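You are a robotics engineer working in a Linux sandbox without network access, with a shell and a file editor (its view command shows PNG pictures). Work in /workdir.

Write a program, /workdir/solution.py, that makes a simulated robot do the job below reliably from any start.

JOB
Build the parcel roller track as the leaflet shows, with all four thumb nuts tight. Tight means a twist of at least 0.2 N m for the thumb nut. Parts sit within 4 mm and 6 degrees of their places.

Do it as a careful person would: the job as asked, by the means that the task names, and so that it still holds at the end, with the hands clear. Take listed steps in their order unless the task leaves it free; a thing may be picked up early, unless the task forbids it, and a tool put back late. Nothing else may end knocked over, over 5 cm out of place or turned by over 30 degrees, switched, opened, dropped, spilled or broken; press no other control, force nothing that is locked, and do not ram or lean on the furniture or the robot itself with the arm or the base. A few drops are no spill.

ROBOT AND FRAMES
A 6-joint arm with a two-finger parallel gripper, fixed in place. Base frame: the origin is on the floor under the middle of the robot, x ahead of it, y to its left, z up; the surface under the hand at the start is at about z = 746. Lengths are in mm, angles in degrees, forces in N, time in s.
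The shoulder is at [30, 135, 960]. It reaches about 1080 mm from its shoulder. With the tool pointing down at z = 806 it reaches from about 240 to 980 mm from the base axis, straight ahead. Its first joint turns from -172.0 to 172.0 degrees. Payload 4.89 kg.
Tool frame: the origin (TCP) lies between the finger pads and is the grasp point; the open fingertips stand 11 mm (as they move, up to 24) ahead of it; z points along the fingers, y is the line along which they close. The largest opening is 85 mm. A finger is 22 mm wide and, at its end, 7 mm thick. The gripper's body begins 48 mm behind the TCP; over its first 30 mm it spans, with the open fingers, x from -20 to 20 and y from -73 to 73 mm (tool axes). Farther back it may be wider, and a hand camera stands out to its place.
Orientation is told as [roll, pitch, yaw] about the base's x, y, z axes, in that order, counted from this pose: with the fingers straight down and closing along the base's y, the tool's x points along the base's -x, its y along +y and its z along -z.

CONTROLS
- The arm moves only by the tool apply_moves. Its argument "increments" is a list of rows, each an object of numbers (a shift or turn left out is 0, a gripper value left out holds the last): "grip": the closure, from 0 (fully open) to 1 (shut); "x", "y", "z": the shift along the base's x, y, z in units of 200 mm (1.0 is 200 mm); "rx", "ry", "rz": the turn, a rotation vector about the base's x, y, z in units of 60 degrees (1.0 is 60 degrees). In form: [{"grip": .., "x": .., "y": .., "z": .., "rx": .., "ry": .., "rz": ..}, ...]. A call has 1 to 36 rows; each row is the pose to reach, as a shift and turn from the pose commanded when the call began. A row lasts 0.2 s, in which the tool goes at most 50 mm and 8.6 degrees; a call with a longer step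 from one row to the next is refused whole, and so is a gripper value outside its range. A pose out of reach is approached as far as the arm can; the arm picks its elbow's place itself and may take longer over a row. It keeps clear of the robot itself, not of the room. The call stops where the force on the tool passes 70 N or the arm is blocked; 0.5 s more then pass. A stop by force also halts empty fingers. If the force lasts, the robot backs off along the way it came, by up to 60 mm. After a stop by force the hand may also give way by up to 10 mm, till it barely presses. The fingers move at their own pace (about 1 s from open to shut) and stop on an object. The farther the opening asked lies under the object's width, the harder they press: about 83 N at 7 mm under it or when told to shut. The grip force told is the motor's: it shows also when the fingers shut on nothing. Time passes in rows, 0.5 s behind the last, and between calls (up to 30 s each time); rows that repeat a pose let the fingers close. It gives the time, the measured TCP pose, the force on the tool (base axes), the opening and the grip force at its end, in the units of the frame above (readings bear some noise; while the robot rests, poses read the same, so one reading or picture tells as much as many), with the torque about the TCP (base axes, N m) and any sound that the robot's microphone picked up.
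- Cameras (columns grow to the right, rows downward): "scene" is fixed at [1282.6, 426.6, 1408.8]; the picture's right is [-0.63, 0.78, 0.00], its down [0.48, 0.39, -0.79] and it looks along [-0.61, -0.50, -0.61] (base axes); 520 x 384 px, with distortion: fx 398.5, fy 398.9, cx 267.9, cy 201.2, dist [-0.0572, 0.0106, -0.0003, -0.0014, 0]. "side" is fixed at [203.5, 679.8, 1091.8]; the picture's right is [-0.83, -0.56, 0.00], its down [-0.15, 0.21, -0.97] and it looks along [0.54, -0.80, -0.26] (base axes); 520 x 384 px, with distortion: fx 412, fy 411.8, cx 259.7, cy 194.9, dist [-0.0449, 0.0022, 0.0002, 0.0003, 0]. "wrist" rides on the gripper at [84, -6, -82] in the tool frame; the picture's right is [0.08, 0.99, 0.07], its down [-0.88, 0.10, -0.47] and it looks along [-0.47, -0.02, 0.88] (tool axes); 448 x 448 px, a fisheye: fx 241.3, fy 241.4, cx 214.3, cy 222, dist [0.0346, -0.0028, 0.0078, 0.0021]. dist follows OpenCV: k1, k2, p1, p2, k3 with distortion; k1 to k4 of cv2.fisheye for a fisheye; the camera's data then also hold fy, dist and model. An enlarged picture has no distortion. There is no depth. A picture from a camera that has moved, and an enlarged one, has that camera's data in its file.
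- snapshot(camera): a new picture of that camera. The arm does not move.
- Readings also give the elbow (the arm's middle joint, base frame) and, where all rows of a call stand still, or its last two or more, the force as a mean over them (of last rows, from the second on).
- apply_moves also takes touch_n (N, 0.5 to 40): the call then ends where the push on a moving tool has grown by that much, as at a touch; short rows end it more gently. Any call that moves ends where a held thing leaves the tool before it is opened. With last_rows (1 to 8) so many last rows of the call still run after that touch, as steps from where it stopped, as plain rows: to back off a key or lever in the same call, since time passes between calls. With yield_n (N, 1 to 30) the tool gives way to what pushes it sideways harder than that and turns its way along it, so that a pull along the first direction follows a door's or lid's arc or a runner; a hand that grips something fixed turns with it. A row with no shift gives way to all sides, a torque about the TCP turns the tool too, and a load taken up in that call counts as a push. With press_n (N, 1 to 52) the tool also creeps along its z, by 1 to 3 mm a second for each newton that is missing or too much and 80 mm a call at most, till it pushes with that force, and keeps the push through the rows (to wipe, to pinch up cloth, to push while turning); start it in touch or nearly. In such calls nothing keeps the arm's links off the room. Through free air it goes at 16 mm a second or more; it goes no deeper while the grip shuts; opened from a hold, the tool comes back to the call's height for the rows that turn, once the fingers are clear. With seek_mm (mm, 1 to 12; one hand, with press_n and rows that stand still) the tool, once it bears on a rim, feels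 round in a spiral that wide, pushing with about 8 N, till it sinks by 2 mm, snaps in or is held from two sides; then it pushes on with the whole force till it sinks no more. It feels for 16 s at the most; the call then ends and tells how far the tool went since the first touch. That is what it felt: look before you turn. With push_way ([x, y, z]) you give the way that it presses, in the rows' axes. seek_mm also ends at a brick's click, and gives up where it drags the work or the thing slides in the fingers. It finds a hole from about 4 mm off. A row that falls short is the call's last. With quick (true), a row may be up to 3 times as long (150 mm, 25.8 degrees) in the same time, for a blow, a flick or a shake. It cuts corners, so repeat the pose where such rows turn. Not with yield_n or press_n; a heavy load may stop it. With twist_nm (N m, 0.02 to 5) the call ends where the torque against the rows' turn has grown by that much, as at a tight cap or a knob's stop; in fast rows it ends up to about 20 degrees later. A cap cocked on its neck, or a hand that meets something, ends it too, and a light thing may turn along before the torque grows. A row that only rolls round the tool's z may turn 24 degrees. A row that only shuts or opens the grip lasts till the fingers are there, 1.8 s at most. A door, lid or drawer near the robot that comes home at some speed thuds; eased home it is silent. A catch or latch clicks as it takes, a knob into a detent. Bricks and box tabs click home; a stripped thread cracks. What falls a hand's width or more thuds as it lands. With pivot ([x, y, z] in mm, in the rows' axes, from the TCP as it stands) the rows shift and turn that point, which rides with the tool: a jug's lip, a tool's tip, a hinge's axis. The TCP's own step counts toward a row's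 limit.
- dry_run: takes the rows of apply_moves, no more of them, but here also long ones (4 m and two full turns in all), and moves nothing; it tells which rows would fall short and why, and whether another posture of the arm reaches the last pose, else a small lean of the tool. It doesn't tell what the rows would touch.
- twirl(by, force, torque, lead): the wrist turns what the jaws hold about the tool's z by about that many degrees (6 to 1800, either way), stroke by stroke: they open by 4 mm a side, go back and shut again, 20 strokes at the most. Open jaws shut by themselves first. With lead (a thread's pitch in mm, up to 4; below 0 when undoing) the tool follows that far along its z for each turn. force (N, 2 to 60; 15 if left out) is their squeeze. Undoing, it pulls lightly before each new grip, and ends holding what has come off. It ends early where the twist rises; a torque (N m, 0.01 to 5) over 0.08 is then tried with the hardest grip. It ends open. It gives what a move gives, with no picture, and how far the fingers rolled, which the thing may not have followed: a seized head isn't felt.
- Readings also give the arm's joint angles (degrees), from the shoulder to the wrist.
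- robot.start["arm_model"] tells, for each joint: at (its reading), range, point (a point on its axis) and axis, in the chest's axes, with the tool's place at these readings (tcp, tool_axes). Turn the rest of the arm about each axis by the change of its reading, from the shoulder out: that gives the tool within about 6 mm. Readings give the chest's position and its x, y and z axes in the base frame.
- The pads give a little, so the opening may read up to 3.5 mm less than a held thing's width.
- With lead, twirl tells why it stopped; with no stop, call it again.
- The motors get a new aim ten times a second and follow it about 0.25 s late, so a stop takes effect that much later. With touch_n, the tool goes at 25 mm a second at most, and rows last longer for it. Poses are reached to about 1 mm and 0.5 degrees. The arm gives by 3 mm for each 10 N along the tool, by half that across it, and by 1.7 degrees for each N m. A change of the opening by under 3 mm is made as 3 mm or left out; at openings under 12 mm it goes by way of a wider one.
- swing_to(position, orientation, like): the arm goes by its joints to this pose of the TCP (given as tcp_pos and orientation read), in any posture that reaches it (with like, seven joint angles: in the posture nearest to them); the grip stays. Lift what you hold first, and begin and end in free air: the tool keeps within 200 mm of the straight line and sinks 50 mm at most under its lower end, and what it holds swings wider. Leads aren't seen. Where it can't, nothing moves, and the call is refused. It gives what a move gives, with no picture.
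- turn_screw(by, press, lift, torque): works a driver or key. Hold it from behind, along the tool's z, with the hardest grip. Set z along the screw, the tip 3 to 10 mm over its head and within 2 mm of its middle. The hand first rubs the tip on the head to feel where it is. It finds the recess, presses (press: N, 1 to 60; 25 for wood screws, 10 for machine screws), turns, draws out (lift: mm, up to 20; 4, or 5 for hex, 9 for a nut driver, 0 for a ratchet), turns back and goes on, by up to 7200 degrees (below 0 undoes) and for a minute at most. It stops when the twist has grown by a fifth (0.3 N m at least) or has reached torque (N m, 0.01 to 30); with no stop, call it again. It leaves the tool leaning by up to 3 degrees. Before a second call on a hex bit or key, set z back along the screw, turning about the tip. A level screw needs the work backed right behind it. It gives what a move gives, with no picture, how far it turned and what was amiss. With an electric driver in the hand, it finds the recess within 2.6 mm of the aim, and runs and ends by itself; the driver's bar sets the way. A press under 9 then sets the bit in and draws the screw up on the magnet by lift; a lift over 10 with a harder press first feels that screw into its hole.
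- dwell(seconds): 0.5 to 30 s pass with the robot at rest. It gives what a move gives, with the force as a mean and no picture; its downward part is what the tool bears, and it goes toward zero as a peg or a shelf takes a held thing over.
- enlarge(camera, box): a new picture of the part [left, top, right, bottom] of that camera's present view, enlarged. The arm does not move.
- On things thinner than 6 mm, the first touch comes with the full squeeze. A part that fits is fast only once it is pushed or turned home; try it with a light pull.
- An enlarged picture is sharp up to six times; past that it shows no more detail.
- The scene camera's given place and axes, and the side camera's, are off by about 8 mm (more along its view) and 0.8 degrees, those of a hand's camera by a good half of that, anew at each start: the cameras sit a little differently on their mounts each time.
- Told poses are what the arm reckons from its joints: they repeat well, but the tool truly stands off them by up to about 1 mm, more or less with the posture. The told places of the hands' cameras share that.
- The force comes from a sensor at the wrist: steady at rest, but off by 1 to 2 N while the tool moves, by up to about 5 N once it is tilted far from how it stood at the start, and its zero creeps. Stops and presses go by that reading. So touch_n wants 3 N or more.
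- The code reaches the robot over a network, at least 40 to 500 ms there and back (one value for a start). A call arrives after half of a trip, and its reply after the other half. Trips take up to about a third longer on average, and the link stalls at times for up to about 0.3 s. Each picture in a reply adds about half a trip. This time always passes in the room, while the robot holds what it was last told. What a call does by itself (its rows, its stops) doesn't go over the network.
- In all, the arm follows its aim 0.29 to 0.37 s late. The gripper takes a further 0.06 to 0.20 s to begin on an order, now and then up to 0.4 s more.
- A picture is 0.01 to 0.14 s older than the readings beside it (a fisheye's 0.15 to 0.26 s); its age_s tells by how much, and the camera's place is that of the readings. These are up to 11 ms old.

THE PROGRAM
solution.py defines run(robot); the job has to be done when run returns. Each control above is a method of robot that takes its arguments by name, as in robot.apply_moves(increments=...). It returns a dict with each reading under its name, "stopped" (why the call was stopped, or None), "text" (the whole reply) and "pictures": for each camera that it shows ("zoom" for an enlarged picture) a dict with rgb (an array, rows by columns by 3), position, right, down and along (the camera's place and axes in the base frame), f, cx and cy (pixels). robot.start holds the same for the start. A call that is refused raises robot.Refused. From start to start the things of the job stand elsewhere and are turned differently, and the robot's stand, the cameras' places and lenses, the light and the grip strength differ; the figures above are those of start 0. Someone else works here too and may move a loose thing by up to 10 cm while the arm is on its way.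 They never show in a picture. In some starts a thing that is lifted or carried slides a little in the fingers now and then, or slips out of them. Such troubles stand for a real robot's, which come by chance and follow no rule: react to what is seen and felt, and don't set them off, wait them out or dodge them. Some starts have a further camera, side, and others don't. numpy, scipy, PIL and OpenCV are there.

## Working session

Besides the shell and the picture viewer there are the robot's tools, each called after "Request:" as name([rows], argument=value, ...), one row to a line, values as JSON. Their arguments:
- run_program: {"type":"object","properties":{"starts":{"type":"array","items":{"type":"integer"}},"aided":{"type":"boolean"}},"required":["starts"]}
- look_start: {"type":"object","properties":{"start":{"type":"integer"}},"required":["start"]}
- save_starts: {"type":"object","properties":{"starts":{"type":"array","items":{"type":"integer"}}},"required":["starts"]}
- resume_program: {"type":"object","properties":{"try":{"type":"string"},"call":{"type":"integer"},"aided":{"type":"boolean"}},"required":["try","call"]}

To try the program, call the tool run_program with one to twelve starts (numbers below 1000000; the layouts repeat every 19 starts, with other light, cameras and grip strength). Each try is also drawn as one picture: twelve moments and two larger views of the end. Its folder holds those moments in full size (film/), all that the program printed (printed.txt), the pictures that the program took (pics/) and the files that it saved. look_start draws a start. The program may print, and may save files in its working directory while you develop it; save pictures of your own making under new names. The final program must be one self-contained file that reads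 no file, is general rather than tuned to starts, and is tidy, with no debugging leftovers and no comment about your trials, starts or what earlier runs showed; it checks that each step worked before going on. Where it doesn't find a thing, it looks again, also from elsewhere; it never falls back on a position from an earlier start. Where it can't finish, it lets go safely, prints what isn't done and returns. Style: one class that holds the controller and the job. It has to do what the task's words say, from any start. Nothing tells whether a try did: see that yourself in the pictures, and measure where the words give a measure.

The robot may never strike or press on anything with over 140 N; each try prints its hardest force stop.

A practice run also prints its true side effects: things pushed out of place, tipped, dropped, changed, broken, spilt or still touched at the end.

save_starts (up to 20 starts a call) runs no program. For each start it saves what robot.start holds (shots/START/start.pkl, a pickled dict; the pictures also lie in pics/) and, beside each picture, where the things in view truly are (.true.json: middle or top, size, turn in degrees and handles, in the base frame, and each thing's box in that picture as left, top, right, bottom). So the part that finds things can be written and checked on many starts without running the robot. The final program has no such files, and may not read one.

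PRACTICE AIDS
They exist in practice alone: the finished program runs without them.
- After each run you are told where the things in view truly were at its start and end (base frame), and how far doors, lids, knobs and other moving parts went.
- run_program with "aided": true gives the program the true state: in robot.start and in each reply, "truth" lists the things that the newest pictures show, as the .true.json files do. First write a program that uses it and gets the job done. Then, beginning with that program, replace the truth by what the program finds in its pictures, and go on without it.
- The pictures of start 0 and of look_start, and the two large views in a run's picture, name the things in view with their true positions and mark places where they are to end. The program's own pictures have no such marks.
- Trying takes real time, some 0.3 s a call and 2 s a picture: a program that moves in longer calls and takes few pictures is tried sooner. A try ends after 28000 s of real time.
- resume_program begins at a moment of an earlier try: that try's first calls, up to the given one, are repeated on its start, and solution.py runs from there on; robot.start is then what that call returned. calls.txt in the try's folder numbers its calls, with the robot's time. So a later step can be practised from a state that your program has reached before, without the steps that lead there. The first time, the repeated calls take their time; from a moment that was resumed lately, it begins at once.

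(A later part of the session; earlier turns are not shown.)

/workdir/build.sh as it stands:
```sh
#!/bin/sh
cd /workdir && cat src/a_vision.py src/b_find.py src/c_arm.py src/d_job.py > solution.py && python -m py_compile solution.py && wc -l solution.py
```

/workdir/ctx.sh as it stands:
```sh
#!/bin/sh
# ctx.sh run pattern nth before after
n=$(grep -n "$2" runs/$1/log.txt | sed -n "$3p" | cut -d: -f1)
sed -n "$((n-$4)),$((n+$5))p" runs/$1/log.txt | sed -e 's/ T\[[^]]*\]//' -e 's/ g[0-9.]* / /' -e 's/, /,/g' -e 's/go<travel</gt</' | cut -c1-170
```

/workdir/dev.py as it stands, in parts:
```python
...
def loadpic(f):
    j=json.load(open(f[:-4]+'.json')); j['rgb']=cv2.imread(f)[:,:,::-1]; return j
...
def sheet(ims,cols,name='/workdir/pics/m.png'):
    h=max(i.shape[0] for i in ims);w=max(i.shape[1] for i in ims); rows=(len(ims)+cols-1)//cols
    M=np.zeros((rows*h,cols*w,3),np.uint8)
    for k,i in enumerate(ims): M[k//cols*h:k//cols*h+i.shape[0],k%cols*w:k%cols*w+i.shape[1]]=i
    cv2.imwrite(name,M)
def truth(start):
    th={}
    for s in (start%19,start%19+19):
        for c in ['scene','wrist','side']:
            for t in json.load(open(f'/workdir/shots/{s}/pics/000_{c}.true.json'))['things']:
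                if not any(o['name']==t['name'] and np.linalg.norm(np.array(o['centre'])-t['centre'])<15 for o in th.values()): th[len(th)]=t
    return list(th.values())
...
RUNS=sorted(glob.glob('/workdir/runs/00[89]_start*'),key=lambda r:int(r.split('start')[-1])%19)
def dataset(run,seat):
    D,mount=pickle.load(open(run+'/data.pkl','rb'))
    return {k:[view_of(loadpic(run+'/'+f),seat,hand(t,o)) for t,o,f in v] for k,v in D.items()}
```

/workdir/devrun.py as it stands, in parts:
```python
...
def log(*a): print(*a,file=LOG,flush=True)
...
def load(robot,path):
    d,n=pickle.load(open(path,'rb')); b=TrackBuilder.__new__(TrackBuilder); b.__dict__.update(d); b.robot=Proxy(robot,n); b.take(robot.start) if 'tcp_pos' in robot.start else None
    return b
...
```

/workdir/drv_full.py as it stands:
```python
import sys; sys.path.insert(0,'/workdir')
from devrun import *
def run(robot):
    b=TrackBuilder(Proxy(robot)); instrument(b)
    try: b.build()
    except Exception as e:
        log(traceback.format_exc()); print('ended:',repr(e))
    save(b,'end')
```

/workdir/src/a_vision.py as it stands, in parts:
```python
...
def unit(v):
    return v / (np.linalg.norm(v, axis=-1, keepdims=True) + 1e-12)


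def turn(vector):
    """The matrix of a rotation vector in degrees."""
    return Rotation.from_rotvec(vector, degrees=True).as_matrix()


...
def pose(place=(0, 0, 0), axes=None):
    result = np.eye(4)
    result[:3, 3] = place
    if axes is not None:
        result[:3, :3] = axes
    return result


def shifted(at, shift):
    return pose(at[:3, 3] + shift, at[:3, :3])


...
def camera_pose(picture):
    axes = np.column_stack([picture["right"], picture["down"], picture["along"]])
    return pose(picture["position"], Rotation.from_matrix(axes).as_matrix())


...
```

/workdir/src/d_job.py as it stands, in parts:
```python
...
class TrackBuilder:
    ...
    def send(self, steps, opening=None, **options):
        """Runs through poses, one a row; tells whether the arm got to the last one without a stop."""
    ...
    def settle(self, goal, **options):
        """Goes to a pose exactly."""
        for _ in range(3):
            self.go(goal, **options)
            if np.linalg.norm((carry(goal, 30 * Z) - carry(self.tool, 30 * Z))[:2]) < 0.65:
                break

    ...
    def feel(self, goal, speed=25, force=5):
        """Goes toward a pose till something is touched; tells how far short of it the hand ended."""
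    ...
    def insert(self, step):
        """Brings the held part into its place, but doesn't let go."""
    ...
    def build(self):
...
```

```bash
cd /workdir && ./ctx.sh 017_start7 PRINT 1 56 -28; echo; ./ctx.sh 017_start18 PRINT 1 52 -36
```

```text
   best/1:pin_down128 spacer m0.92 sc0.90 at[720.9,-370.7,777.8] d[0.11,0.33,0.33] a[-0.1,0.1,0.0]
   fit:pin_down129 spacer m0.90 sc0.90 at[720.9,-370.7,777.8] d[0.03,0.04,-0.03] a[-0.0,0.0,0.0]
   fit:examine130 spacer m0.86 sc0.00 at[720.9,-370.6,777.8] d[-0.03,0.01,0.04] a[-0.0,0.0,-0.0]
#255 t442 gt<reach_for 4r d[0.1,0.3,-0.1]  p[723.4,-373.1,872.5] o[0.1,9.9,-44.8] F[-0.4,1.1,1.2] w23.2 
#256 t444 go<settle<reach_for 4r d[-0.0,0.0,-29.6]  p[723.2,-373.4,842.5] o[0.1,9.9,-44.8] F[-0.3,1.0,1.6] w23.2 
#257 t446 feel<reach_for<fetch 8r d[0.0,0.1,-31.5] {'touch_n': 5} p[723.5,-372.8,810.5] o[0.1,9.9,-44.8] F[-0.3,1.4,1.6] w23.2 
#258 t448 grip<fetch<put_in 2r d[0.0,0.0,0.0]  p[723.5,-372.8,810.7] o[0.1,9.9,-44.8] F[-0.2,1.3,1.7] w17.6 
#259 t449 go<fetch<put_in 5r d[0.0,0.0,31.6]  p[723.3,-372.6,842.8] o[0.1,9.9,-44.8] F[-0.6,1.6,0.7] w17.6 
#260 t453 gt<insert 14r d[153.0,358.4,67.5]  p[875.9,-14.3,910.1] o[0.3,10.1,15.9] F[-0.2,0.3,1.1] w17.6 
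   fit:sight_held131 spacer m0.91 sc0.00 at[872.4,-15.3,876.9] d[0.19,-0.15,-0.07] a[0.1,0.2,0.0]
   fit:sight_frame132 frame m0.96 sc0.00 at[763.6,72.8,745.3] d[0.03,-0.24,0.0] a[0.0,-0.0,0.1]
#263 t455 go<insert<put_in 5r d[0.3,-0.1,-25.0]  p[877.1,-14.2,885.4] o[-0.3,9.8,16.2] F[-0.1,1.1,0.8] w17.6 
#264 t456 go<settle<insert 4r d[-0.2,-0.1,-0.1]  p[877.1,-14.2,885.4] o[-0.3,9.9,16.2] F[-0.2,1.0,1.3] w17.6 
#265 t458 go<settle<insert 4r d[-0.2,-0.1,-0.1]  p[875.8,-14.9,885.6] o[-0.3,9.9,16.2] F[0.3,1.2,1.0] w17.6 
#266 t459 go<settle<insert 4r d[0.2,0.1,-0.1]  p[876.8,-14.4,884.9] o[0.4,10.1,16.3] F[-0.2,0.4,0.7] w17.6 
#267 t461 feel<insert<put_in 6r d[-0.1,-0.0,-7.9] {'touch_n': 4} p[877.0,-14.6,877.6] o[0.4,10.1,16.3] F[0.3,0.4,1.6] w17.6 
#268 t463 feel<insert<put_in 15r d[0.0,0.0,-67.5] {'touch_n': 5} p[875.9,-14.3,868.9] o[0.4,10.1,16.3] F[0.4,0.7,2.1] w17.6 stopped in row 4: TOUCH
#269 t464 go<insert<put_in 5r d[0.0,0.0,23.3]  p[876.3,-14.3,891.8] o[0.4,10.1,16.3] F[0.2,0.8,0.4] w17.6 
#270 t466 gt<insert 5r d[0.0,-0.1,18.1]  p[876.4,-14.3,909.9] o[-0.2,10.1,16.2] F[-0.1,0.8,0.5] w17.6 
   fit:sight_held133 spacer m0.90 sc0.00 at[872.9,-15.7,876.6] d[0.05,-0.08,0.1] a[0.0,-0.1,0.0]
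   fit:sight_frame134 frame m0.96 sc0.00 at[763.6,72.8,745.3] d[-0.04,-0.04,0.0] a[0.0,-0.0,0.0]
#273 t468 go<insert<put_in 5r d[0.1,0.1,-24.8]  p[876.1,-14.5,885.8] o[0.3,9.8,16.3] F[0.3,0.8,1.2] w17.6 
#274 t469 go<settle<insert 4r d[0.1,0.0,-0.2]  p[876.1,-14.5,885.8] o[0.3,9.8,16.3] F[0.1,0.8,1.1] w17.6 
#275 t472 feel<insert<put_in 7r d[0.1,0.0,-8.2] {'touch_n': 4} p[876.4,-14.7,877.0] o[-0.2,10.1,16.2] F[0.3,0.8,1.8] w17.6 
#276 t473 feel<insert<put_in 15r d[0.0,0.0,-67.5] {'touch_n': 5} p[876.2,-14.5,869.1] o[-0.2,10.1,16.2] F[0.5,0.4,1.8] w17.6 stopped in row 4: TOUCH
#277 t474 go<insert<put_in 5r d[0.0,0.0,23.1]  p[876.2,-14.3,892.0] o[-0.2,10.1,16.2] F[0.3,0.1,0.9] w17.6 
#278 t476 gt<insert 5r d[0.1,-0.0,18.1]  p[876.5,-14.5,910.1] o[-0.2,10.1,16.2] F[0.7,0.8,0.7] w17.6 
   fit:sight_held135 spacer m0.90 sc0.00 at[872.9,-15.9,876.7] d[0.1,0.02,0.11] a[-0.0,-0.1,-0.0]
   fit:sight_frame136 frame m0.96 sc0.00 at[763.5,72.8,745.3] d[-0.04,-0.01,0.0] a[0.0,-0.0,-0.0]

   fit:pin_down116 spacer m0.80 sc0.92 at[448.4,-620.1,773.7] d[0.01,-0.0,-0.19] a[-0.0,0.0,-0.0]
   fit:examine117 spacer m0.93 sc0.00 at[448.3,-620.0,773.8] d[-0.05,0.05,0.09] a[-0.0,0.0,-0.0]
#236 t409 gt<reach_for 4r d[0.0,0.1,-0.1]  p[448.4,-620.3,863.9] o[-0.1,-0.2,-60.0] F[-0.3,-0.9,-0.2] w22.1 
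#237 t411 go<settle<reach_for 4r d[-0.0,0.1,-28.0]  p[448.3,-620.3,835.6] o[0.0,0.3,-60.0] F[-0.2,-0.6,0.0] w22.1 
#238 t413 feel<reach_for<fetch 7r d[0.0,0.1,-29.8] {'touch_n': 5} p[448.6,-620.5,805.5] o[0.0,0.2,-60.0] F[-0.1,-0.1,0.0] w22.1 
#239 t415 grip<fetch<put_in 2r d[0.0,0.0,0.0]  p[448.6,-620.5,805.5] o[0.0,0.3,-60.0] F[-0.5,0.0,0.1] w16.1 
#240 t416 go<fetch<put_in 5r d[0.0,0.0,29.8]  p[448.3,-620.1,835.9] o[0.0,0.3,-60.0] F[0.4,0.5,-0.6] w16.1 
#241 t421 gt<insert 17r d[237.6,443.8,65.2]  p[685.9,-176.2,900.7] o[0.0,-0.3,-21.5] F[0.2,-1.0,-0.5] w16.1 
   fit:sight_held118 spacer m0.91 sc0.00 at[686.0,-176.1,869.1] d[0.12,0.11,-0.63] a[-0.0,-0.1,-0.0]
   fit:sight_frame119 frame m0.85 sc0.00 at[576.4,-248.6,744.0] d[0.12,0.17,-0.0] a[-0.0,-0.0,-0.0]
#244 t423 go<insert<put_in 5r d[0.3,-0.1,-25.5]  p[685.9,-176.3,875.0] o[0.0,0.0,-21.6] F[-0.3,-0.7,0.2] w16.1 
#245 t424 go<settle<insert 4r d[0.1,-0.0,0.1]  p[685.9,-176.3,875.0] o[0.0,0.0,-21.6] F[0.0,-0.3,0.1] w16.1 
#246 t426 feel<insert<put_in 6r d[0.1,-0.0,-7.9] {'touch_n': 4} p[686.8,-176.1,867.4] o[0.0,0.0,-21.6] F[-0.3,-0.6,0.6] w16.1 
#247 t427 feel<insert<put_in 14r d[0.0,0.0,-62.8] {'touch_n': 5} p[686.9,-176.1,859.8] o[0.0,0.0,-21.6] F[0.4,-0.5,1.0] w16.1 stopped in row 4: TOUCH
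#248 t429 go<insert<put_in 5r d[0.0,0.0,22.6]  p[686.2,-176.0,882.3] o[0.0,0.0,-21.6] F[-0.1,-0.2,0.0] w16.1 
#249 t431 gt<insert 5r d[-0.0,-0.1,18.0]  p[686.5,-176.0,900.4] o[0.0,0.0,-21.6] F[-0.1,-0.2,-0.1] w16.1 
   fit:sight_held120 spacer m0.89 sc0.00 at[686.3,-175.7,869.3] d[0.13,0.09,-0.52] a[-0.0,-0.0,-0.0]
```

View /workdir/runs/017_start10/ov/100.jpg

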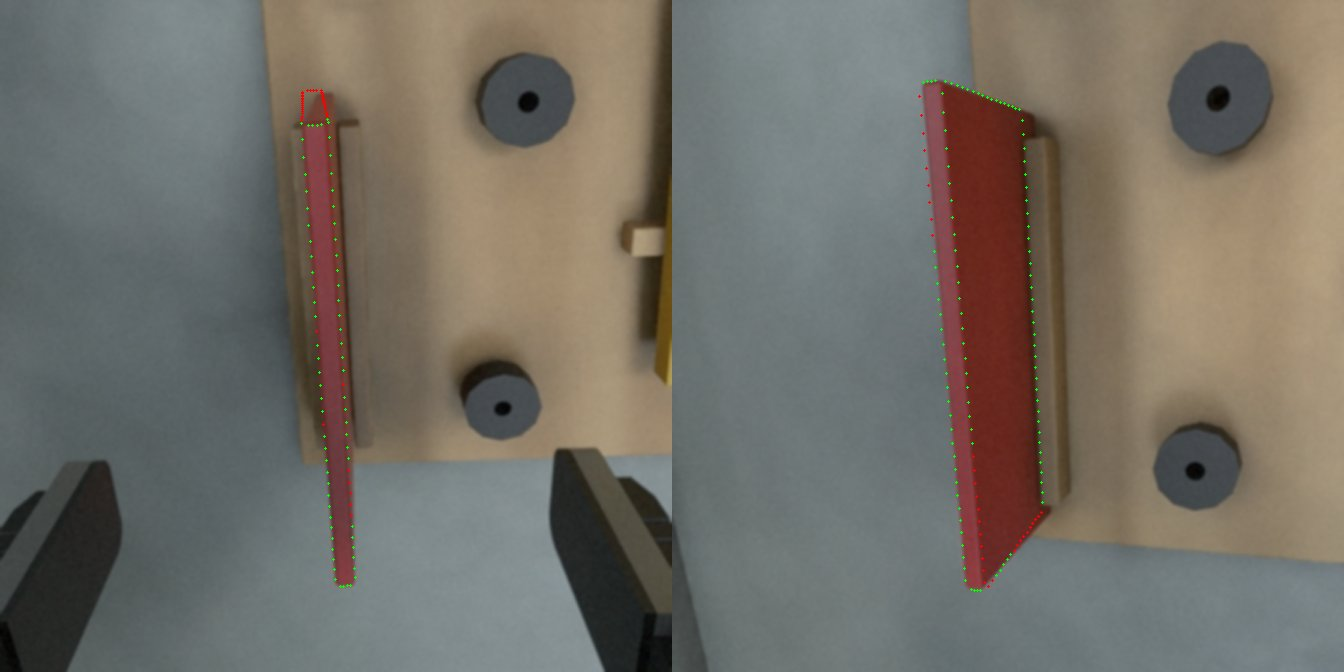

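```bash
cd /workdir && cat > solution.py <<'E'
import sys; sys.path.insert(0,'/workdir')
from devrun import *
def run(robot):
    b=load(robot,'/workdir/runs/017_start7/state_10p.pkl'); b.aim=b.tool; p0=b.tool.copy()
    try:
        for dx,dy in ((0,0),(1.5,0),(-1.5,0),(0,1.5),(0,-1.5),(0,3),(3,0)):
            q=shifted(p0,[dx,dy,0]); log('TRY',dx,dy)
            if dx or dy:
                b.go(shifted(q,20*Z)); b.settle(shifted(q,20*Z)); b.feel(shifted(q,-6*Z),speed=10,force=4)
            b.send([b.aim]*2,press_n=6,seek_mm=3,push_way=[0,0,-1]); b.aim=b.tool
            b.send([b.aim]*2)
            b.go(pose([*b.aim[:2,3],p0[2,3]+20],p0[:3,:3]),speed=60)
    except Exception as e:
        log(traceback.format_exc()); print('ended:',repr(e))
E
```

```text
(no output)
```

Request:
resume_program(try="017_start7", call=268)

```text
start 7: the program ran to its end; ended at 573 s after 41 calls; force stops 0; side effects: rt spacer1 is still touched; picture: runs/018_start7/film.png
truly, at the start (base frame, mm): track frame middle [764.0, 73.0, 785.0], turned -74.0 degrees; steel roller middle [692.0, 405.0, 768.0], turned -154.0 degrees; steel roller middle [540.0, 332.0, 768.0], turned 26.0 degrees; steel roller middle [502.0, 314.0, 768.0], turned 26.0 degrees; steel roller middle [654.0, 387.0, 768.0], turned 26.0 degrees; steel roller middle [578.0, 350.0, 768.0], turned -154.0 degrees; steel roller middle [731.0, 423.0, 768.0], turned 26.0 degrees; brake roller middle [616.0, 368.0, 768.0], turned 26.0 degrees; steel roller middle [769.0, 442.0, 768.0], turned 26.0 degrees; spacer middle [629.0, -363.0, 770.0], turned 91.0 degrees; spacer middle [721.0, -370.0, 778.0], turned -80.0 degrees; spacer middle [776.0, -393.0, 778.0], turned 32.0 degrees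; spacer middle [900.0, -303.0, 778.0], turned 6.0 degrees; guide rail middle [759.0, -174.0, 769.0], turned -152.0 degrees; guide rail middle [762.0, -273.0, 769.0], turned -157.0 degrees; end stop middle [909.0, -331.0, 789.0], turned 111.0 degrees
truly, at the end (base frame, mm): track frame middle [764.0, 73.0, 785.0], turned -74.0 degrees; steel roller middle [764.0, 71.0, 780.0], turned -74.0 degrees; steel roller middle [753.0, 111.0, 780.0], turned 106.0 degrees; steel roller middle [740.0, 151.0, 780.0], turned 106.0 degrees; steel roller middle [800.0, -52.0, 780.0], turned 106.0 degrees; steel roller middle [776.0, 30.0, 780.0], turned -74.0 degrees; steel roller middle [728.0, 192.0, 780.0], turned 106.0 degrees; brake roller middle [788.0, -11.0, 780.0], turned 106.0 degrees; steel roller middle [716.0, 232.0, 780.0], turned 106.0 degrees; spacer middle [629.0, -363.0, 770.0], turned 91.0 degrees; spacer middle [874.0, -15.0, 856.0], turned -17.0 degrees; spacer middle [809.0, 207.0, 778.0], turned 92.0 degrees; spacer middle [900.0, -303.0, 778.0], turned 6.0 degrees; guide rail middle [759.0, -174.0, 769.0], turned -152.0 degrees; guide rail middle [762.0, -273.0, 769.0], turned -157.0 degrees; end stop middle [810.0, -89.0, 795.0], turned 106.0 degrees
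```

```bash
cd /workdir && grep -v "go<settle\| go " runs/018_start7/log.txt | sed -e 's/ T\[[^]]*\]//' -e 's/, /,/g' -e "s/{'press[^}]*}//" | cut -c1-260
```

```text
TRY 0 0
#251 t470 _run_module_as_main 2r d[0.0,0.0,0.0]  p[876.6,-14.2,810.6] o[0.2,10.3,16.2] F[0.8,1.0,3.0] w17.6 g41.5 stopped in row 2: it sank and bears again,or is held from two sides; the commanded pose is now the measured one
   extra {'the tool went since the first touch': [0.9,0.3,-58.3]}
   text ['the tool went since the first touch: [0.9,0.3,-58.3]','stopped in row 2: it sank and bears again,or is held from two sides; the commanded pose is now the measured one']
#252 t471 _run_module_as_main 2r d[0.0,0.0,0.0]  p[876.7,-14.3,810.7] o[0.2,10.3,16.2] F[0.1,1.2,2.0] w17.6 g41.7 
TRY 1.5 0
#256 t480 feel 14r d[0.0,-0.0,-25.9] {'touch_n': 4} p[877.5,-14.4,869.2] o[0.4,9.8,16.3] F[-0.1,0.6,1.8] w17.6 g42.1 stopped in row 13: TOUCH
#257 t488 _run_module_as_main 2r d[0.0,0.0,0.0]  p[876.4,-14.2,810.7] o[0.2,10.0,16.2] F[0.5,0.8,1.7] w17.6 g41.6 stopped in row 2: it sank and bears again,or is held from two sides; the commanded pose is now the measured one
   extra {'the tool went since the first touch': [-1.2,0.1,-58.3]}
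   text ['the tool went since the first touch: [-1.2,0.1,-58.3]','stopped in row 2: it sank and bears again,or is held from two sides; the commanded pose is now the measured one']
#258 t489 _run_module_as_main 2r d[0.0,0.0,0.0]  p[876.4,-14.3,810.7] o[0.2,10.0,16.2] F[0.8,0.8,1.5] w17.6 g42.0 
TRY -1.5 0
#264 t500 feel 14r d[0.1,0.1,-25.9] {'touch_n': 4} p[874.1,-14.8,882.0] o[0.9,10.2,16.4] F[0.4,1.0,2.1] w17.6 g41.4 stopped in row 6: TOUCH
#265 t505 _run_module_as_main 2r d[0.0,0.0,0.0]  p[876.8,-15.6,868.9] o[0.7,10.1,16.4] F[0.3,0.7,2.1] w17.6 g41.7 stopped in row 2: it sank and bears again,or is held from two sides; the commanded pose is now the measured one
   extra {'the tool went since the first touch': [2.6,-1.1,-13.2]}
   text ['the tool went since the first touch: [2.6,-1.1,-13.2]','stopped in row 2: it sank and bears again,or is held from two sides; the commanded pose is now the measured one']
#266 t506 _run_module_as_main 2r d[0.0,0.0,0.0]  p[876.8,-15.6,868.9] o[0.7,10.1,16.4] F[0.1,0.8,1.8] w17.6 g41.9 
TRY 0 1.5
#270 t513 feel 14r d[0.0,0.1,-25.9] {'touch_n': 4} p[876.6,-13.6,881.4] o[0.2,10.3,16.3] F[1.2,0.4,0.8] w17.6 g41.1 stopped in row 6: TOUCH
#271 t525 _run_module_as_main 2r d[0.0,0.0,0.0]  p[877.1,-15.2,810.6] o[1.2,10.5,16.4] F[-0.1,1.1,2.2] w17.6 g41.9 stopped in row 2: it sank and bears again,or is held from two sides; the commanded pose is now the measured one
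   extra {'the tool went since the first touch': [0.6,-1.4,-58.2]}
   text ['the tool went since the first touch: [0.6,-1.4,-58.2]','stopped in row 2: it sank and bears again,or is held from two sides; the commanded pose is now the measured one']
#272 t526 _run_module_as_main 2r d[0.0,0.0,0.0]  p[877.1,-15.3,810.6] o[1.2,10.5,16.4] F[-0.1,0.9,1.8] w17.6 g41.9 
TRY 0 -1.5
#276 t534 feel 14r d[0.1,-0.0,-26.0] {'touch_n': 4} p[876.6,-15.4,881.0] o[0.5,10.2,16.3] F[0.9,1.2,1.0] w17.6 g41.5 stopped in row 7: TOUCH
#277 t544 _run_module_as_main 2r d[0.0,0.0,0.0]  p[876.4,-13.9,810.8] o[-0.6,10.4,16.1] F[-0.2,0.5,1.6] w17.6 g41.8 stopped in row 2: it sank and bears again,or is held from two sides; the commanded pose is now the measured one
   extra {'the tool went since the first touch': [-0.2,1.3,-58.2]}
   text ['the tool went since the first touch: [-0.2,1.3,-58.2]','stopped in row 2: it sank and bears again,or is held from two sides; the commanded pose is now the measured one']
#278 t545 _run_module_as_main 2r d[0.0,0.0,0.0]  p[876.4,-14.0,810.8] o[-0.6,10.4,16.1] F[-0.1,0.6,1.7] w17.6 g41.4 
TRY 0 3
#282 t552 feel 15r d[0.0,-0.0,-26.1] {'touch_n': 4} p[876.0,-11.4,881.8] o[0.4,10.2,16.3] F[0.3,0.7,1.7] w17.6 g42.3 stopped in row 6: TOUCH
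#283 t558 _run_module_as_main 2r d[0.0,0.0,0.0]  p[875.8,-14.9,868.8] o[0.4,10.0,16.3] F[-0.1,0.6,2.2] w17.6 g42.5 stopped in row 2: it sank and bears again,or is held from two sides; the commanded pose is now the measured one
   extra {'the tool went since the first touch': [-0.1,-3.6,-13.1]}
   text ['the tool went since the first touch: [-0.1,-3.6,-13.1]','stopped in row 2: it sank and bears again,or is held from two sides; the commanded pose is now the measured one']
#284 t560 _run_module_as_main 2r d[0.0,0.0,0.0]  p[875.8,-14.9,868.8] o[0.4,10.0,16.3] F[-0.2,0.4,1.5] w17.6 g42.3 
TRY 3 0
#288 t566 feel 14r d[-0.0,0.0,-25.9] {'touch_n': 4} p[879.1,-14.6,881.9] o[0.4,10.0,16.3] F[-0.1,1.0,1.8] w17.6 g42.0 stopped in row 7: TOUCH
#289 t571 _run_module_as_main 2r d[0.0,0.0,0.0]  p[877.4,-14.2,868.7] o[0.6,10.5,16.4] F[0.1,1.1,1.5] w17.6 g41.7 stopped in row 2: it sank and bears again,or is held from two sides; the commanded pose is now the measured one
   extra {'the tool went since the first touch': [-1.6,0.5,-13.2]}
   text ['the tool went since the first touch: [-1.6,0.5,-13.2]','stopped in row 2: it sank and bears again,or is held from two sides; the commanded pose is now the measured one']
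#290 t572 _run_module_as_main 2r d[0.0,0.0,0.0]  p[877.5,-14.3,868.7] o[0.6,10.5,16.4] F[-0.5,0.5,1.3] w17.6 g41.4 
```

```bash
cd /workdir && ./ctx.sh 017_start18 "STEP 12" 1 0 22 | cut -c1-120; echo; ./ctx.sh 017_start9 "fingers met" 1 11 14; echo; ./ctx.sh 017_start0 "can't get" 1 8 6
```

```text
STEP 12 put_in ('spacer',(115,-80,32),0)
#351 t628 gt<look_from 16r d[-206.0,-464.6,144.2]  p[340.7,-585.0,1010.6] o[-0.2,7.9,-60.5] F[-0.2,-0.9,0.0] w85.2 
#356 t635 gt<look_from 22r d[525.5,631.9,0.0]  p[866.9,46.7,1010.2] o[-0.3,8.0,2.4] F[0.4,-1.3,-0.1] w85.2 
#361 t640 gt<look_from 11r d[-305.4,127.8,0.1]  p[560.6,173.8,1010.6] o[0.1,8.1,16.8] F[0.5,-1.1,-0.3] w85.2 
#366 t648 gt<look_from 26r d[-332.0,-917.1,0.0]  p[228.8,-742.3,1010.8] o[0.2,7.7,-73.4] F[-0.6,-0.4,-0.7] w85.2 
#371 t653 gt<look_from 17r d[248.7,543.5,-0.1]  p[477.6,-199.7,1010.8] o[0.0,8.3,-23.6] F[-0.1,-1.2,-0.1] w85.2 
#376 t658 gt<look_from 8r d[165.2,-71.2,-0.1]  p[642.6,-270.5,1010.2] o[-0.2,7.8,-23.1] F[0.0,-1.0,-0.5] w85.2 
   fit:scan152 spacer m0.30 sc0.74 at[784.7,-195.4,774.1] d[-1.08,-0.72,0.55] a[0.0,0.0,0.0]
#381 t666 gt<look_from 8r d[163.1,12.3,-98.1]  p[806.0,-258.3,912.7] o[20.1,0.2,-29.9] F[-1.2,0.5,-0.3] w85.2 
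#383 t668 gt<examine 6r d[-24.2,64.6,-47.2]  p[781.5,-193.5,865.3] o[0.0,-10.2,-29.8] F[-0.8,-0.8,0.7] w85.2 
   best/1:pin_down153 spacer m0.45 sc0.74 at[784.7,-196.9,774.7] d[0.02,-1.51,0.62] a[-5.1,3.5,-0.2]
   best/29:pin_down154 spacer m0.45 sc0.74 at[780.8,-200.2,792.0] d[-3.84,-3.26,17.33] a[7.1,-5.3,0.2]
   fit:pin_down155 spacer m0.40 sc0.74 at[780.6,-200.0,792.3] d[-0.28,0.19,0.26] a[-0.0,-0.0,-0.0]
   fit:examine156 spacer m0.30 sc0.00 at[780.6,-200.0,792.3] d[0.08,-0.02,-0.02] a[0.0,-0.0,-0.0]
PRINT Setback: the spacer isn't where it was seen.
#385 t672 gt<look_from 11r d[66.1,12.4,145.4]  p[847.6,-181.1,1010.7] o[0.1,8.0,10.6] F[0.1,-0.6,-0.3] w85.2 
#390 t685 gt<look_from 9r d[-87.9,42.7,-66.0]  p[759.5,-139.1,944.8] o[-20.0,-0.1,-14.4] F[-0.5,-1.8,1.1] w85.2 
#392 t688 gt<look_from 10r d[-53.5,-88.4,11.5]  p[706.3,-226.8,956.4] o[19.9,-12.0,-14.5] F[-2.1,1.3,-0.3] w85.2 
   best/1:pin_down157 spacer m0.32 sc0.79 at[697.1,-178.6,812.7] d[-0.67,1.01,2.19] a[1.7,1.8,-0.2]
   best/29:pin_down158 spacer m0.48 sc0.79 at[691.9,-178.1,795.3] d[-5.15,0.5,-17.42] a[-2.4,0.0,-7.7]
   fit:pin_down159 spacer m0.44 sc0.79 at[692.3,-178.0,794.5] d[0.39,0.08,-0.78] a[-0.0,0.0,0.0]
   fit:examine160 spacer m0.16 sc0.00 at[692.5,-177.7,794.7] d[0.12,0.24,0.14] a[-0.0,0.0,0.0]
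#394 t693 gt<look_from 11r d[-7.5,-105.0,-11.6]  p[699.0,-331.8,944.9] o[-20.2,0.0,-29.2] F[-0.2,-1.3,0.7] w85.2 

=== saved 15p call 580
STEP 15 put_in ('thumb nut',(-115,80,74),0)
#581 t1085 gt<look_from 17r d[-195.2,-501.4,-196.7]  p[637.0,-443.0,897.1] o[20.0,0.0,-45.3] F[-1.0,1.8,-1.2] w85.1 
#583 t1088 gt<examine 6r d[2.4,68.5,-24.1]  p[639.3,-374.0,873.2] o[0.1,-0.1,-44.9] F[-0.2,0.8,-0.7] w85.1 
   best/2:pin_down218 thumb nut m0.97 sc0.86 at[639.1,-373.6,756.4] d[-0.36,0.45,-1.69] a[-0.2,0.8,-0.0]
   fit:pin_down219 thumb nut m0.98 sc0.86 at[639.2,-373.6,756.4] d[0.09,0.03,-0.01] a[-0.0,0.0,0.0]
   fit:examine220 thumb nut m0.97 sc0.00 at[639.3,-373.6,756.4] d[0.05,-0.01,-0.03] a[-0.0,0.0,0.0]
#585 t1091 gt<reach_for 4r d[-0.2,0.4,-0.1]  p[639.3,-374.1,873.2] o[0.1,-0.1,-44.9] F[-0.2,0.7,-1.0] w32.3 
#586 t1093 go<settle<reach_for 4r d[-0.0,0.1,-29.4]  p[639.3,-373.5,843.4] o[0.1,-0.1,-44.9] F[-0.2,0.4,-0.5] w32.3 
#587 t1097 feel<reach_for<fetch 15r d[-0.0,-0.0,-67.9] {'touch_n': 5} p[639.6,-373.6,779.6] o[0.2,-0.1,-44.9] F[-0.5,0.7,0.2] w32.3 stopped in row 15: TOUCH
#588 t1098 go<reach_for<fetch 5r d[-0.0,-0.0,64.1]  p[639.5,-373.5,843.1] o[0.1,-0.1,-44.9] F[-0.3,1.0,-0.6] w32.3 
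PRINT Setback: the fingers met something beside the thumb nut.
#589 t1105 gt<look_from 9r d[202.1,-17.4,59.3]  p[841.6,-391.0,902.6] o[20.2,0.1,-30.1] F[-1.2,1.4,-1.4] w84.8 
#591 t1107 gt<examine 6r d[-15.5,66.7,-29.7]  p[826.3,-324.2,873.1] o[-0.1,0.1,-30.1] F[-0.4,0.7,-0.7] w84.8 
   best/2:pin_down221 thumb nut m0.99 sc0.86 at[826.2,-324.3,764.5] d[0.17,0.03,0.72] a[0.1,-0.0,-0.0]
   fit:pin_down222 thumb nut m0.99 sc0.86 at[826.2,-324.3,764.5] d[0.01,-0.01,-0.01] a[0.0,-0.0,0.0]
   fit:examine223 thumb nut m0.99 sc0.00 at[826.3,-324.4,764.3] d[0.13,-0.05,-0.19] a[0.0,0.0,0.0]
#593 t1111 gt<reach_for 4r d[0.1,-0.0,-0.0]  p[826.4,-324.2,873.2] o[-0.1,0.1,-30.1] F[-0.2,0.8,-0.4] w32.3 
#594 t1113 go<settle<reach_for 4r d[-0.1,-0.0,-29.4]  p[826.5,-324.3,843.6] o[-0.1,0.1,-30.1] F[-0.4,1.3,-0.3] w32.3 
#595 t1116 feel<reach_for<fetch 13r d[-0.1,-0.0,-59.9] {'touch_n': 5} p[826.6,-323.8,783.9] o[-0.1,0.1,-30.1] F[-0.8,1.3,-0.2] w32.3 
#596 t1118 grip<fetch<put_in 2r d[0.0,0.0,0.0]  p[826.5,-323.9,784.1] o[0.3,-0.2,-29.6] F[-0.6,1.3,-0.1] w27.5 
#597 t1120 go<fetch<put_in 6r d[-0.0,-0.0,60.0]  p[826.4,-323.9,843.9] o[0.3,-0.2,-29.6] F[-0.2,0.6,-0.7] w27.5 
#598 t1124 gt<insert 16r d[2.8,519.4,38.7]  p[829.1,195.1,882.1] o[0.1,-0.1,-1.1] F[-0.4,1.1,-0.9] w26.2 
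   fit:sight_held224 thumb nut m0.96 sc0.00 at[828.7,195.0,862.6] d[0.46,-0.13,0.29] a[-0.0,0.1,0.0]
   fit:sight_frame225 frame m0.84 sc0.00 at[813.6,56.5,748.1] d[-0.4,0.33,-0.01] a[0.0,0.0,-0.0]
#601 t1127 go<insert<put_in 5r d[0.1,0.5,-24.6]  p[828.4,195.8,858.0] o[0.0,-0.1,-1.6] F[-0.6,0.9,-0.4] w26.2 

   extra {'heard': 'thud'}
PRINT Setback: the guide rail has slipped out of the fingers.
#439 t942 gt<look_from 6r d[71.4,-7.9,-52.8]  p[823.6,-157.2,1011.9] o[-0.1,7.9,-11.3] F[0.5,-0.4,0.3] w85.2 
   fit:scan187 guide rail m0.45 sc0.79 at[688.2,-348.2,767.7] d[-0.73,0.53,1.56] a[-0.0,0.0,0.4]
#444 t949 gt<look_from 8r d[-64.3,-164.6,-109.6]  p[759.5,-321.9,902.5] o[-20.0,0.2,-26.9] F[0.5,0.0,0.6] w85.2 
#446 t953 gt<look_from 10r d[-71.7,-75.3,11.9]  p[687.5,-396.9,914.3] o[20.0,-11.9,-26.7] F[0.6,1.0,-1.1] w85.2 
   best/1:pin_down188 guide rail m0.89 sc0.79 at[688.3,-350.8,768.1] d[0.16,-2.64,0.49] a[1.1,-0.1,-1.2]
   fit:examine189 guide rail m0.99 sc0.00 at[688.3,-350.7,767.9] d[-0.06,0.1,-0.24] a[0.0,-0.0,-0.0]
PRINT Setback: the fingers can't get at the guide rail.
#448 t958 gt<look_from 10r d[72.0,72.3,-11.5]  p[759.8,-325.0,902.8] o[-20.0,-0.2,-27.0] F[0.9,-0.5,1.0] w85.2 
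#450 t962 gt<look_from 10r d[-72.0,-75.0,11.9]  p[687.9,-400.1,914.7] o[20.0,-12.0,-27.1] F[0.7,1.4,-0.8] w85.2 
   best/1:pin_down190 guide rail m0.88 sc0.79 at[688.6,-350.7,768.3] d[0.26,0.13,0.18] a[0.3,0.1,-0.0]
   fit:examine191 guide rail m0.98 sc0.00 at[688.6,-350.6,768.1] d[-0.02,0.12,-0.24] a[0.0,-0.0,0.0]
PRINT Setback: the fingers can't get at the guide rail.
#452 t968 gt<look_from 10r d[72.2,75.3,-11.7]  p[760.2,-324.6,902.9] o[-19.9,0.1,-26.9] F[0.4,-0.7,0.6] w85.2 
```

```bash
cd /workdir
cat > t20.py <<'E'
from dev import *
seat=Record(error=np.eye(4)); ims=[]
for run in RUNS:
    D=dataset(run,seat)
    if run==RUNS[0]: print({k:(len(v),v[0].rgb.shape,v[0].told[:3,3].round(),v[0].told[:3,2].round(2),round(v[0].f)) for k,v in D.items()})
    im=cv2.resize(D['leaf'][0].rgb.astype(np.uint8)[:,:,::-1],(300,300),interpolation=cv2.INTER_AREA); cv2.putText(im,run.split('start')[-1],(3,14),0,.5,(0,255,255),1); ims.append(im)
sheet(ims,5)
E
python t20.py
```

```text
{'over': (1, (448, 448, 3), array([ 660.,  -40., 1180.]), array([ 0.34, -0.04, -0.94]), 218), 'leaf': (2, (448, 448, 3), array([ 712., -123., 1147.]), array([ 0.78, -0.16, -0.61]), 234), 'cal': (12, (448, 448, 3), array([ 544., -122., 1155.]), array([ 0.67, -0.01, -0.74]), 692), 'rollers_wide': (1, (448, 448, 3), array([ 717.,  236., 1164.]), array([ 0.33,  0.09, -0.94]), 230), 'rollers': (4, (448, 448, 3), array([ 684.,  200., 1105.]), array([ 0.34, -0.08, -0.94]), 415), 'parts_wide': (1, (448, 448, 3), array([ 588., -473., 1164.]), array([ 0.26, -0.23, -0.94]), 231), 'parts': (4, (448, 448, 3), array([ 636., -468., 1101.]), array([ 0.44, -0.15, -0.88]), 408)}
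```

View /workdir/pics/m.png

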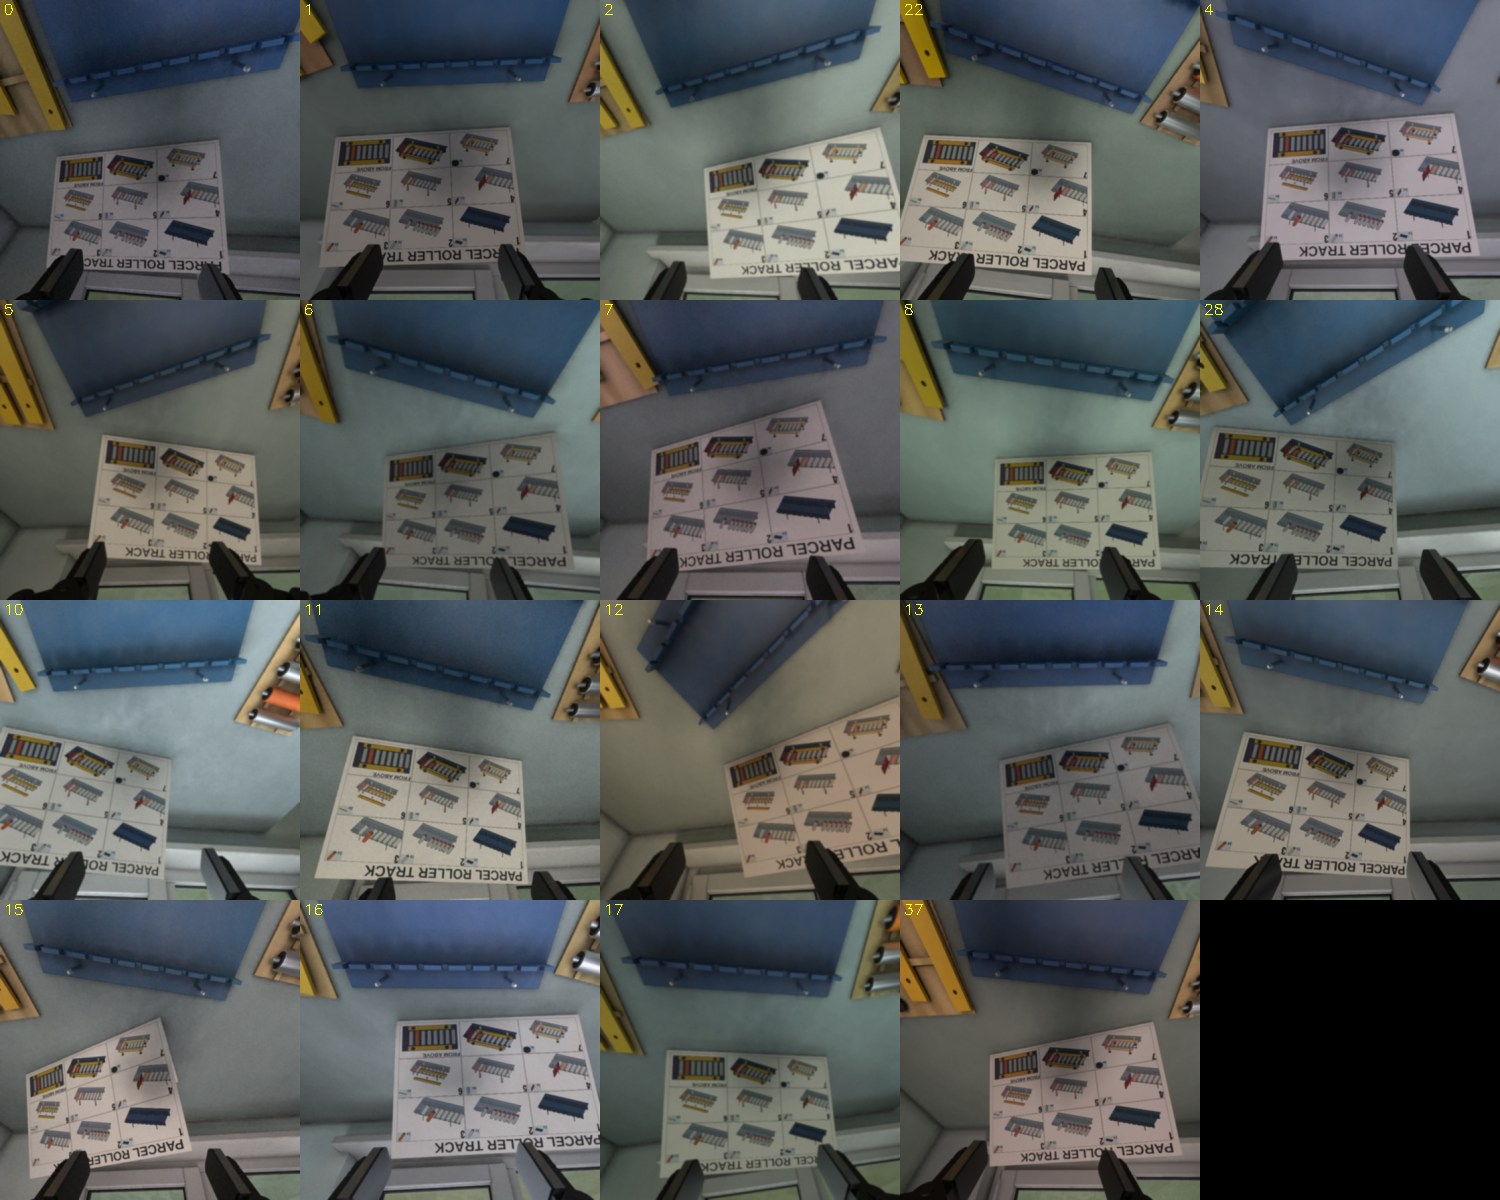

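```bash
cd /workdir && cat > t21.py <<'E'
from dev import *
ims=[]
def proj(j,P):
    A=np.column_stack([j['right'],j['down'],j['along']]); L=(P-j['position'])@A
    K=np.array([[j['f'],0,j['cx']],[0,j.get('fy',j['f']),j['cy']],[0,0,1]])
    return cv2.projectPoints(L.reshape(-1,3),np.zeros(3),np.zeros(3),K,np.array(j.get('dist',[0]*5),float))[0].reshape(P.shape[:-1]+(2,))
for s in range(19):
    j=loadpic(f'shots/{s}/pics/000_scene.png'); T=truth(s); fr=[t for t in T if 'frame' in t['name']][0]; z=fr['centre'][2]-39
    g=5; xs=np.arange(1400,100,-g); ys=np.arange(500,-1100,-g)
    P=np.stack([*np.meshgrid(xs,ys,indexing='ij'),np.full((len(xs),len(ys)),z)],-1).astype(float)
    im=cv2.remap(j['rgb'][:,:,::-1].copy(),proj(j,P).astype(np.float32),None,cv2.INTER_LINEAR)
    im=(255*(im/255)**.7).astype(np.uint8)
    px=lambda p:(int((500-p[1])/g),int((1400-p[0])/g))
    m=np.array(fr['centre'])
    for k,(a,f) in enumerate(((29, 20), (-27, 130), (-37, -20), (26, 170), (40, -110), (-50, 80), (0, -180), (0, 0))):
        cv2.putText(im,str(k),px(turn(a*Z)@(m+f*unit(m*[1,1,0]))),0,.4,(0,0,255),1)
    cv2.putText(im,str(s),(3,14),0,.5,(0,255,255),1); ims.append(im)
sheet(ims,5)
E
python t21.py
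```

```text
(no output)
```

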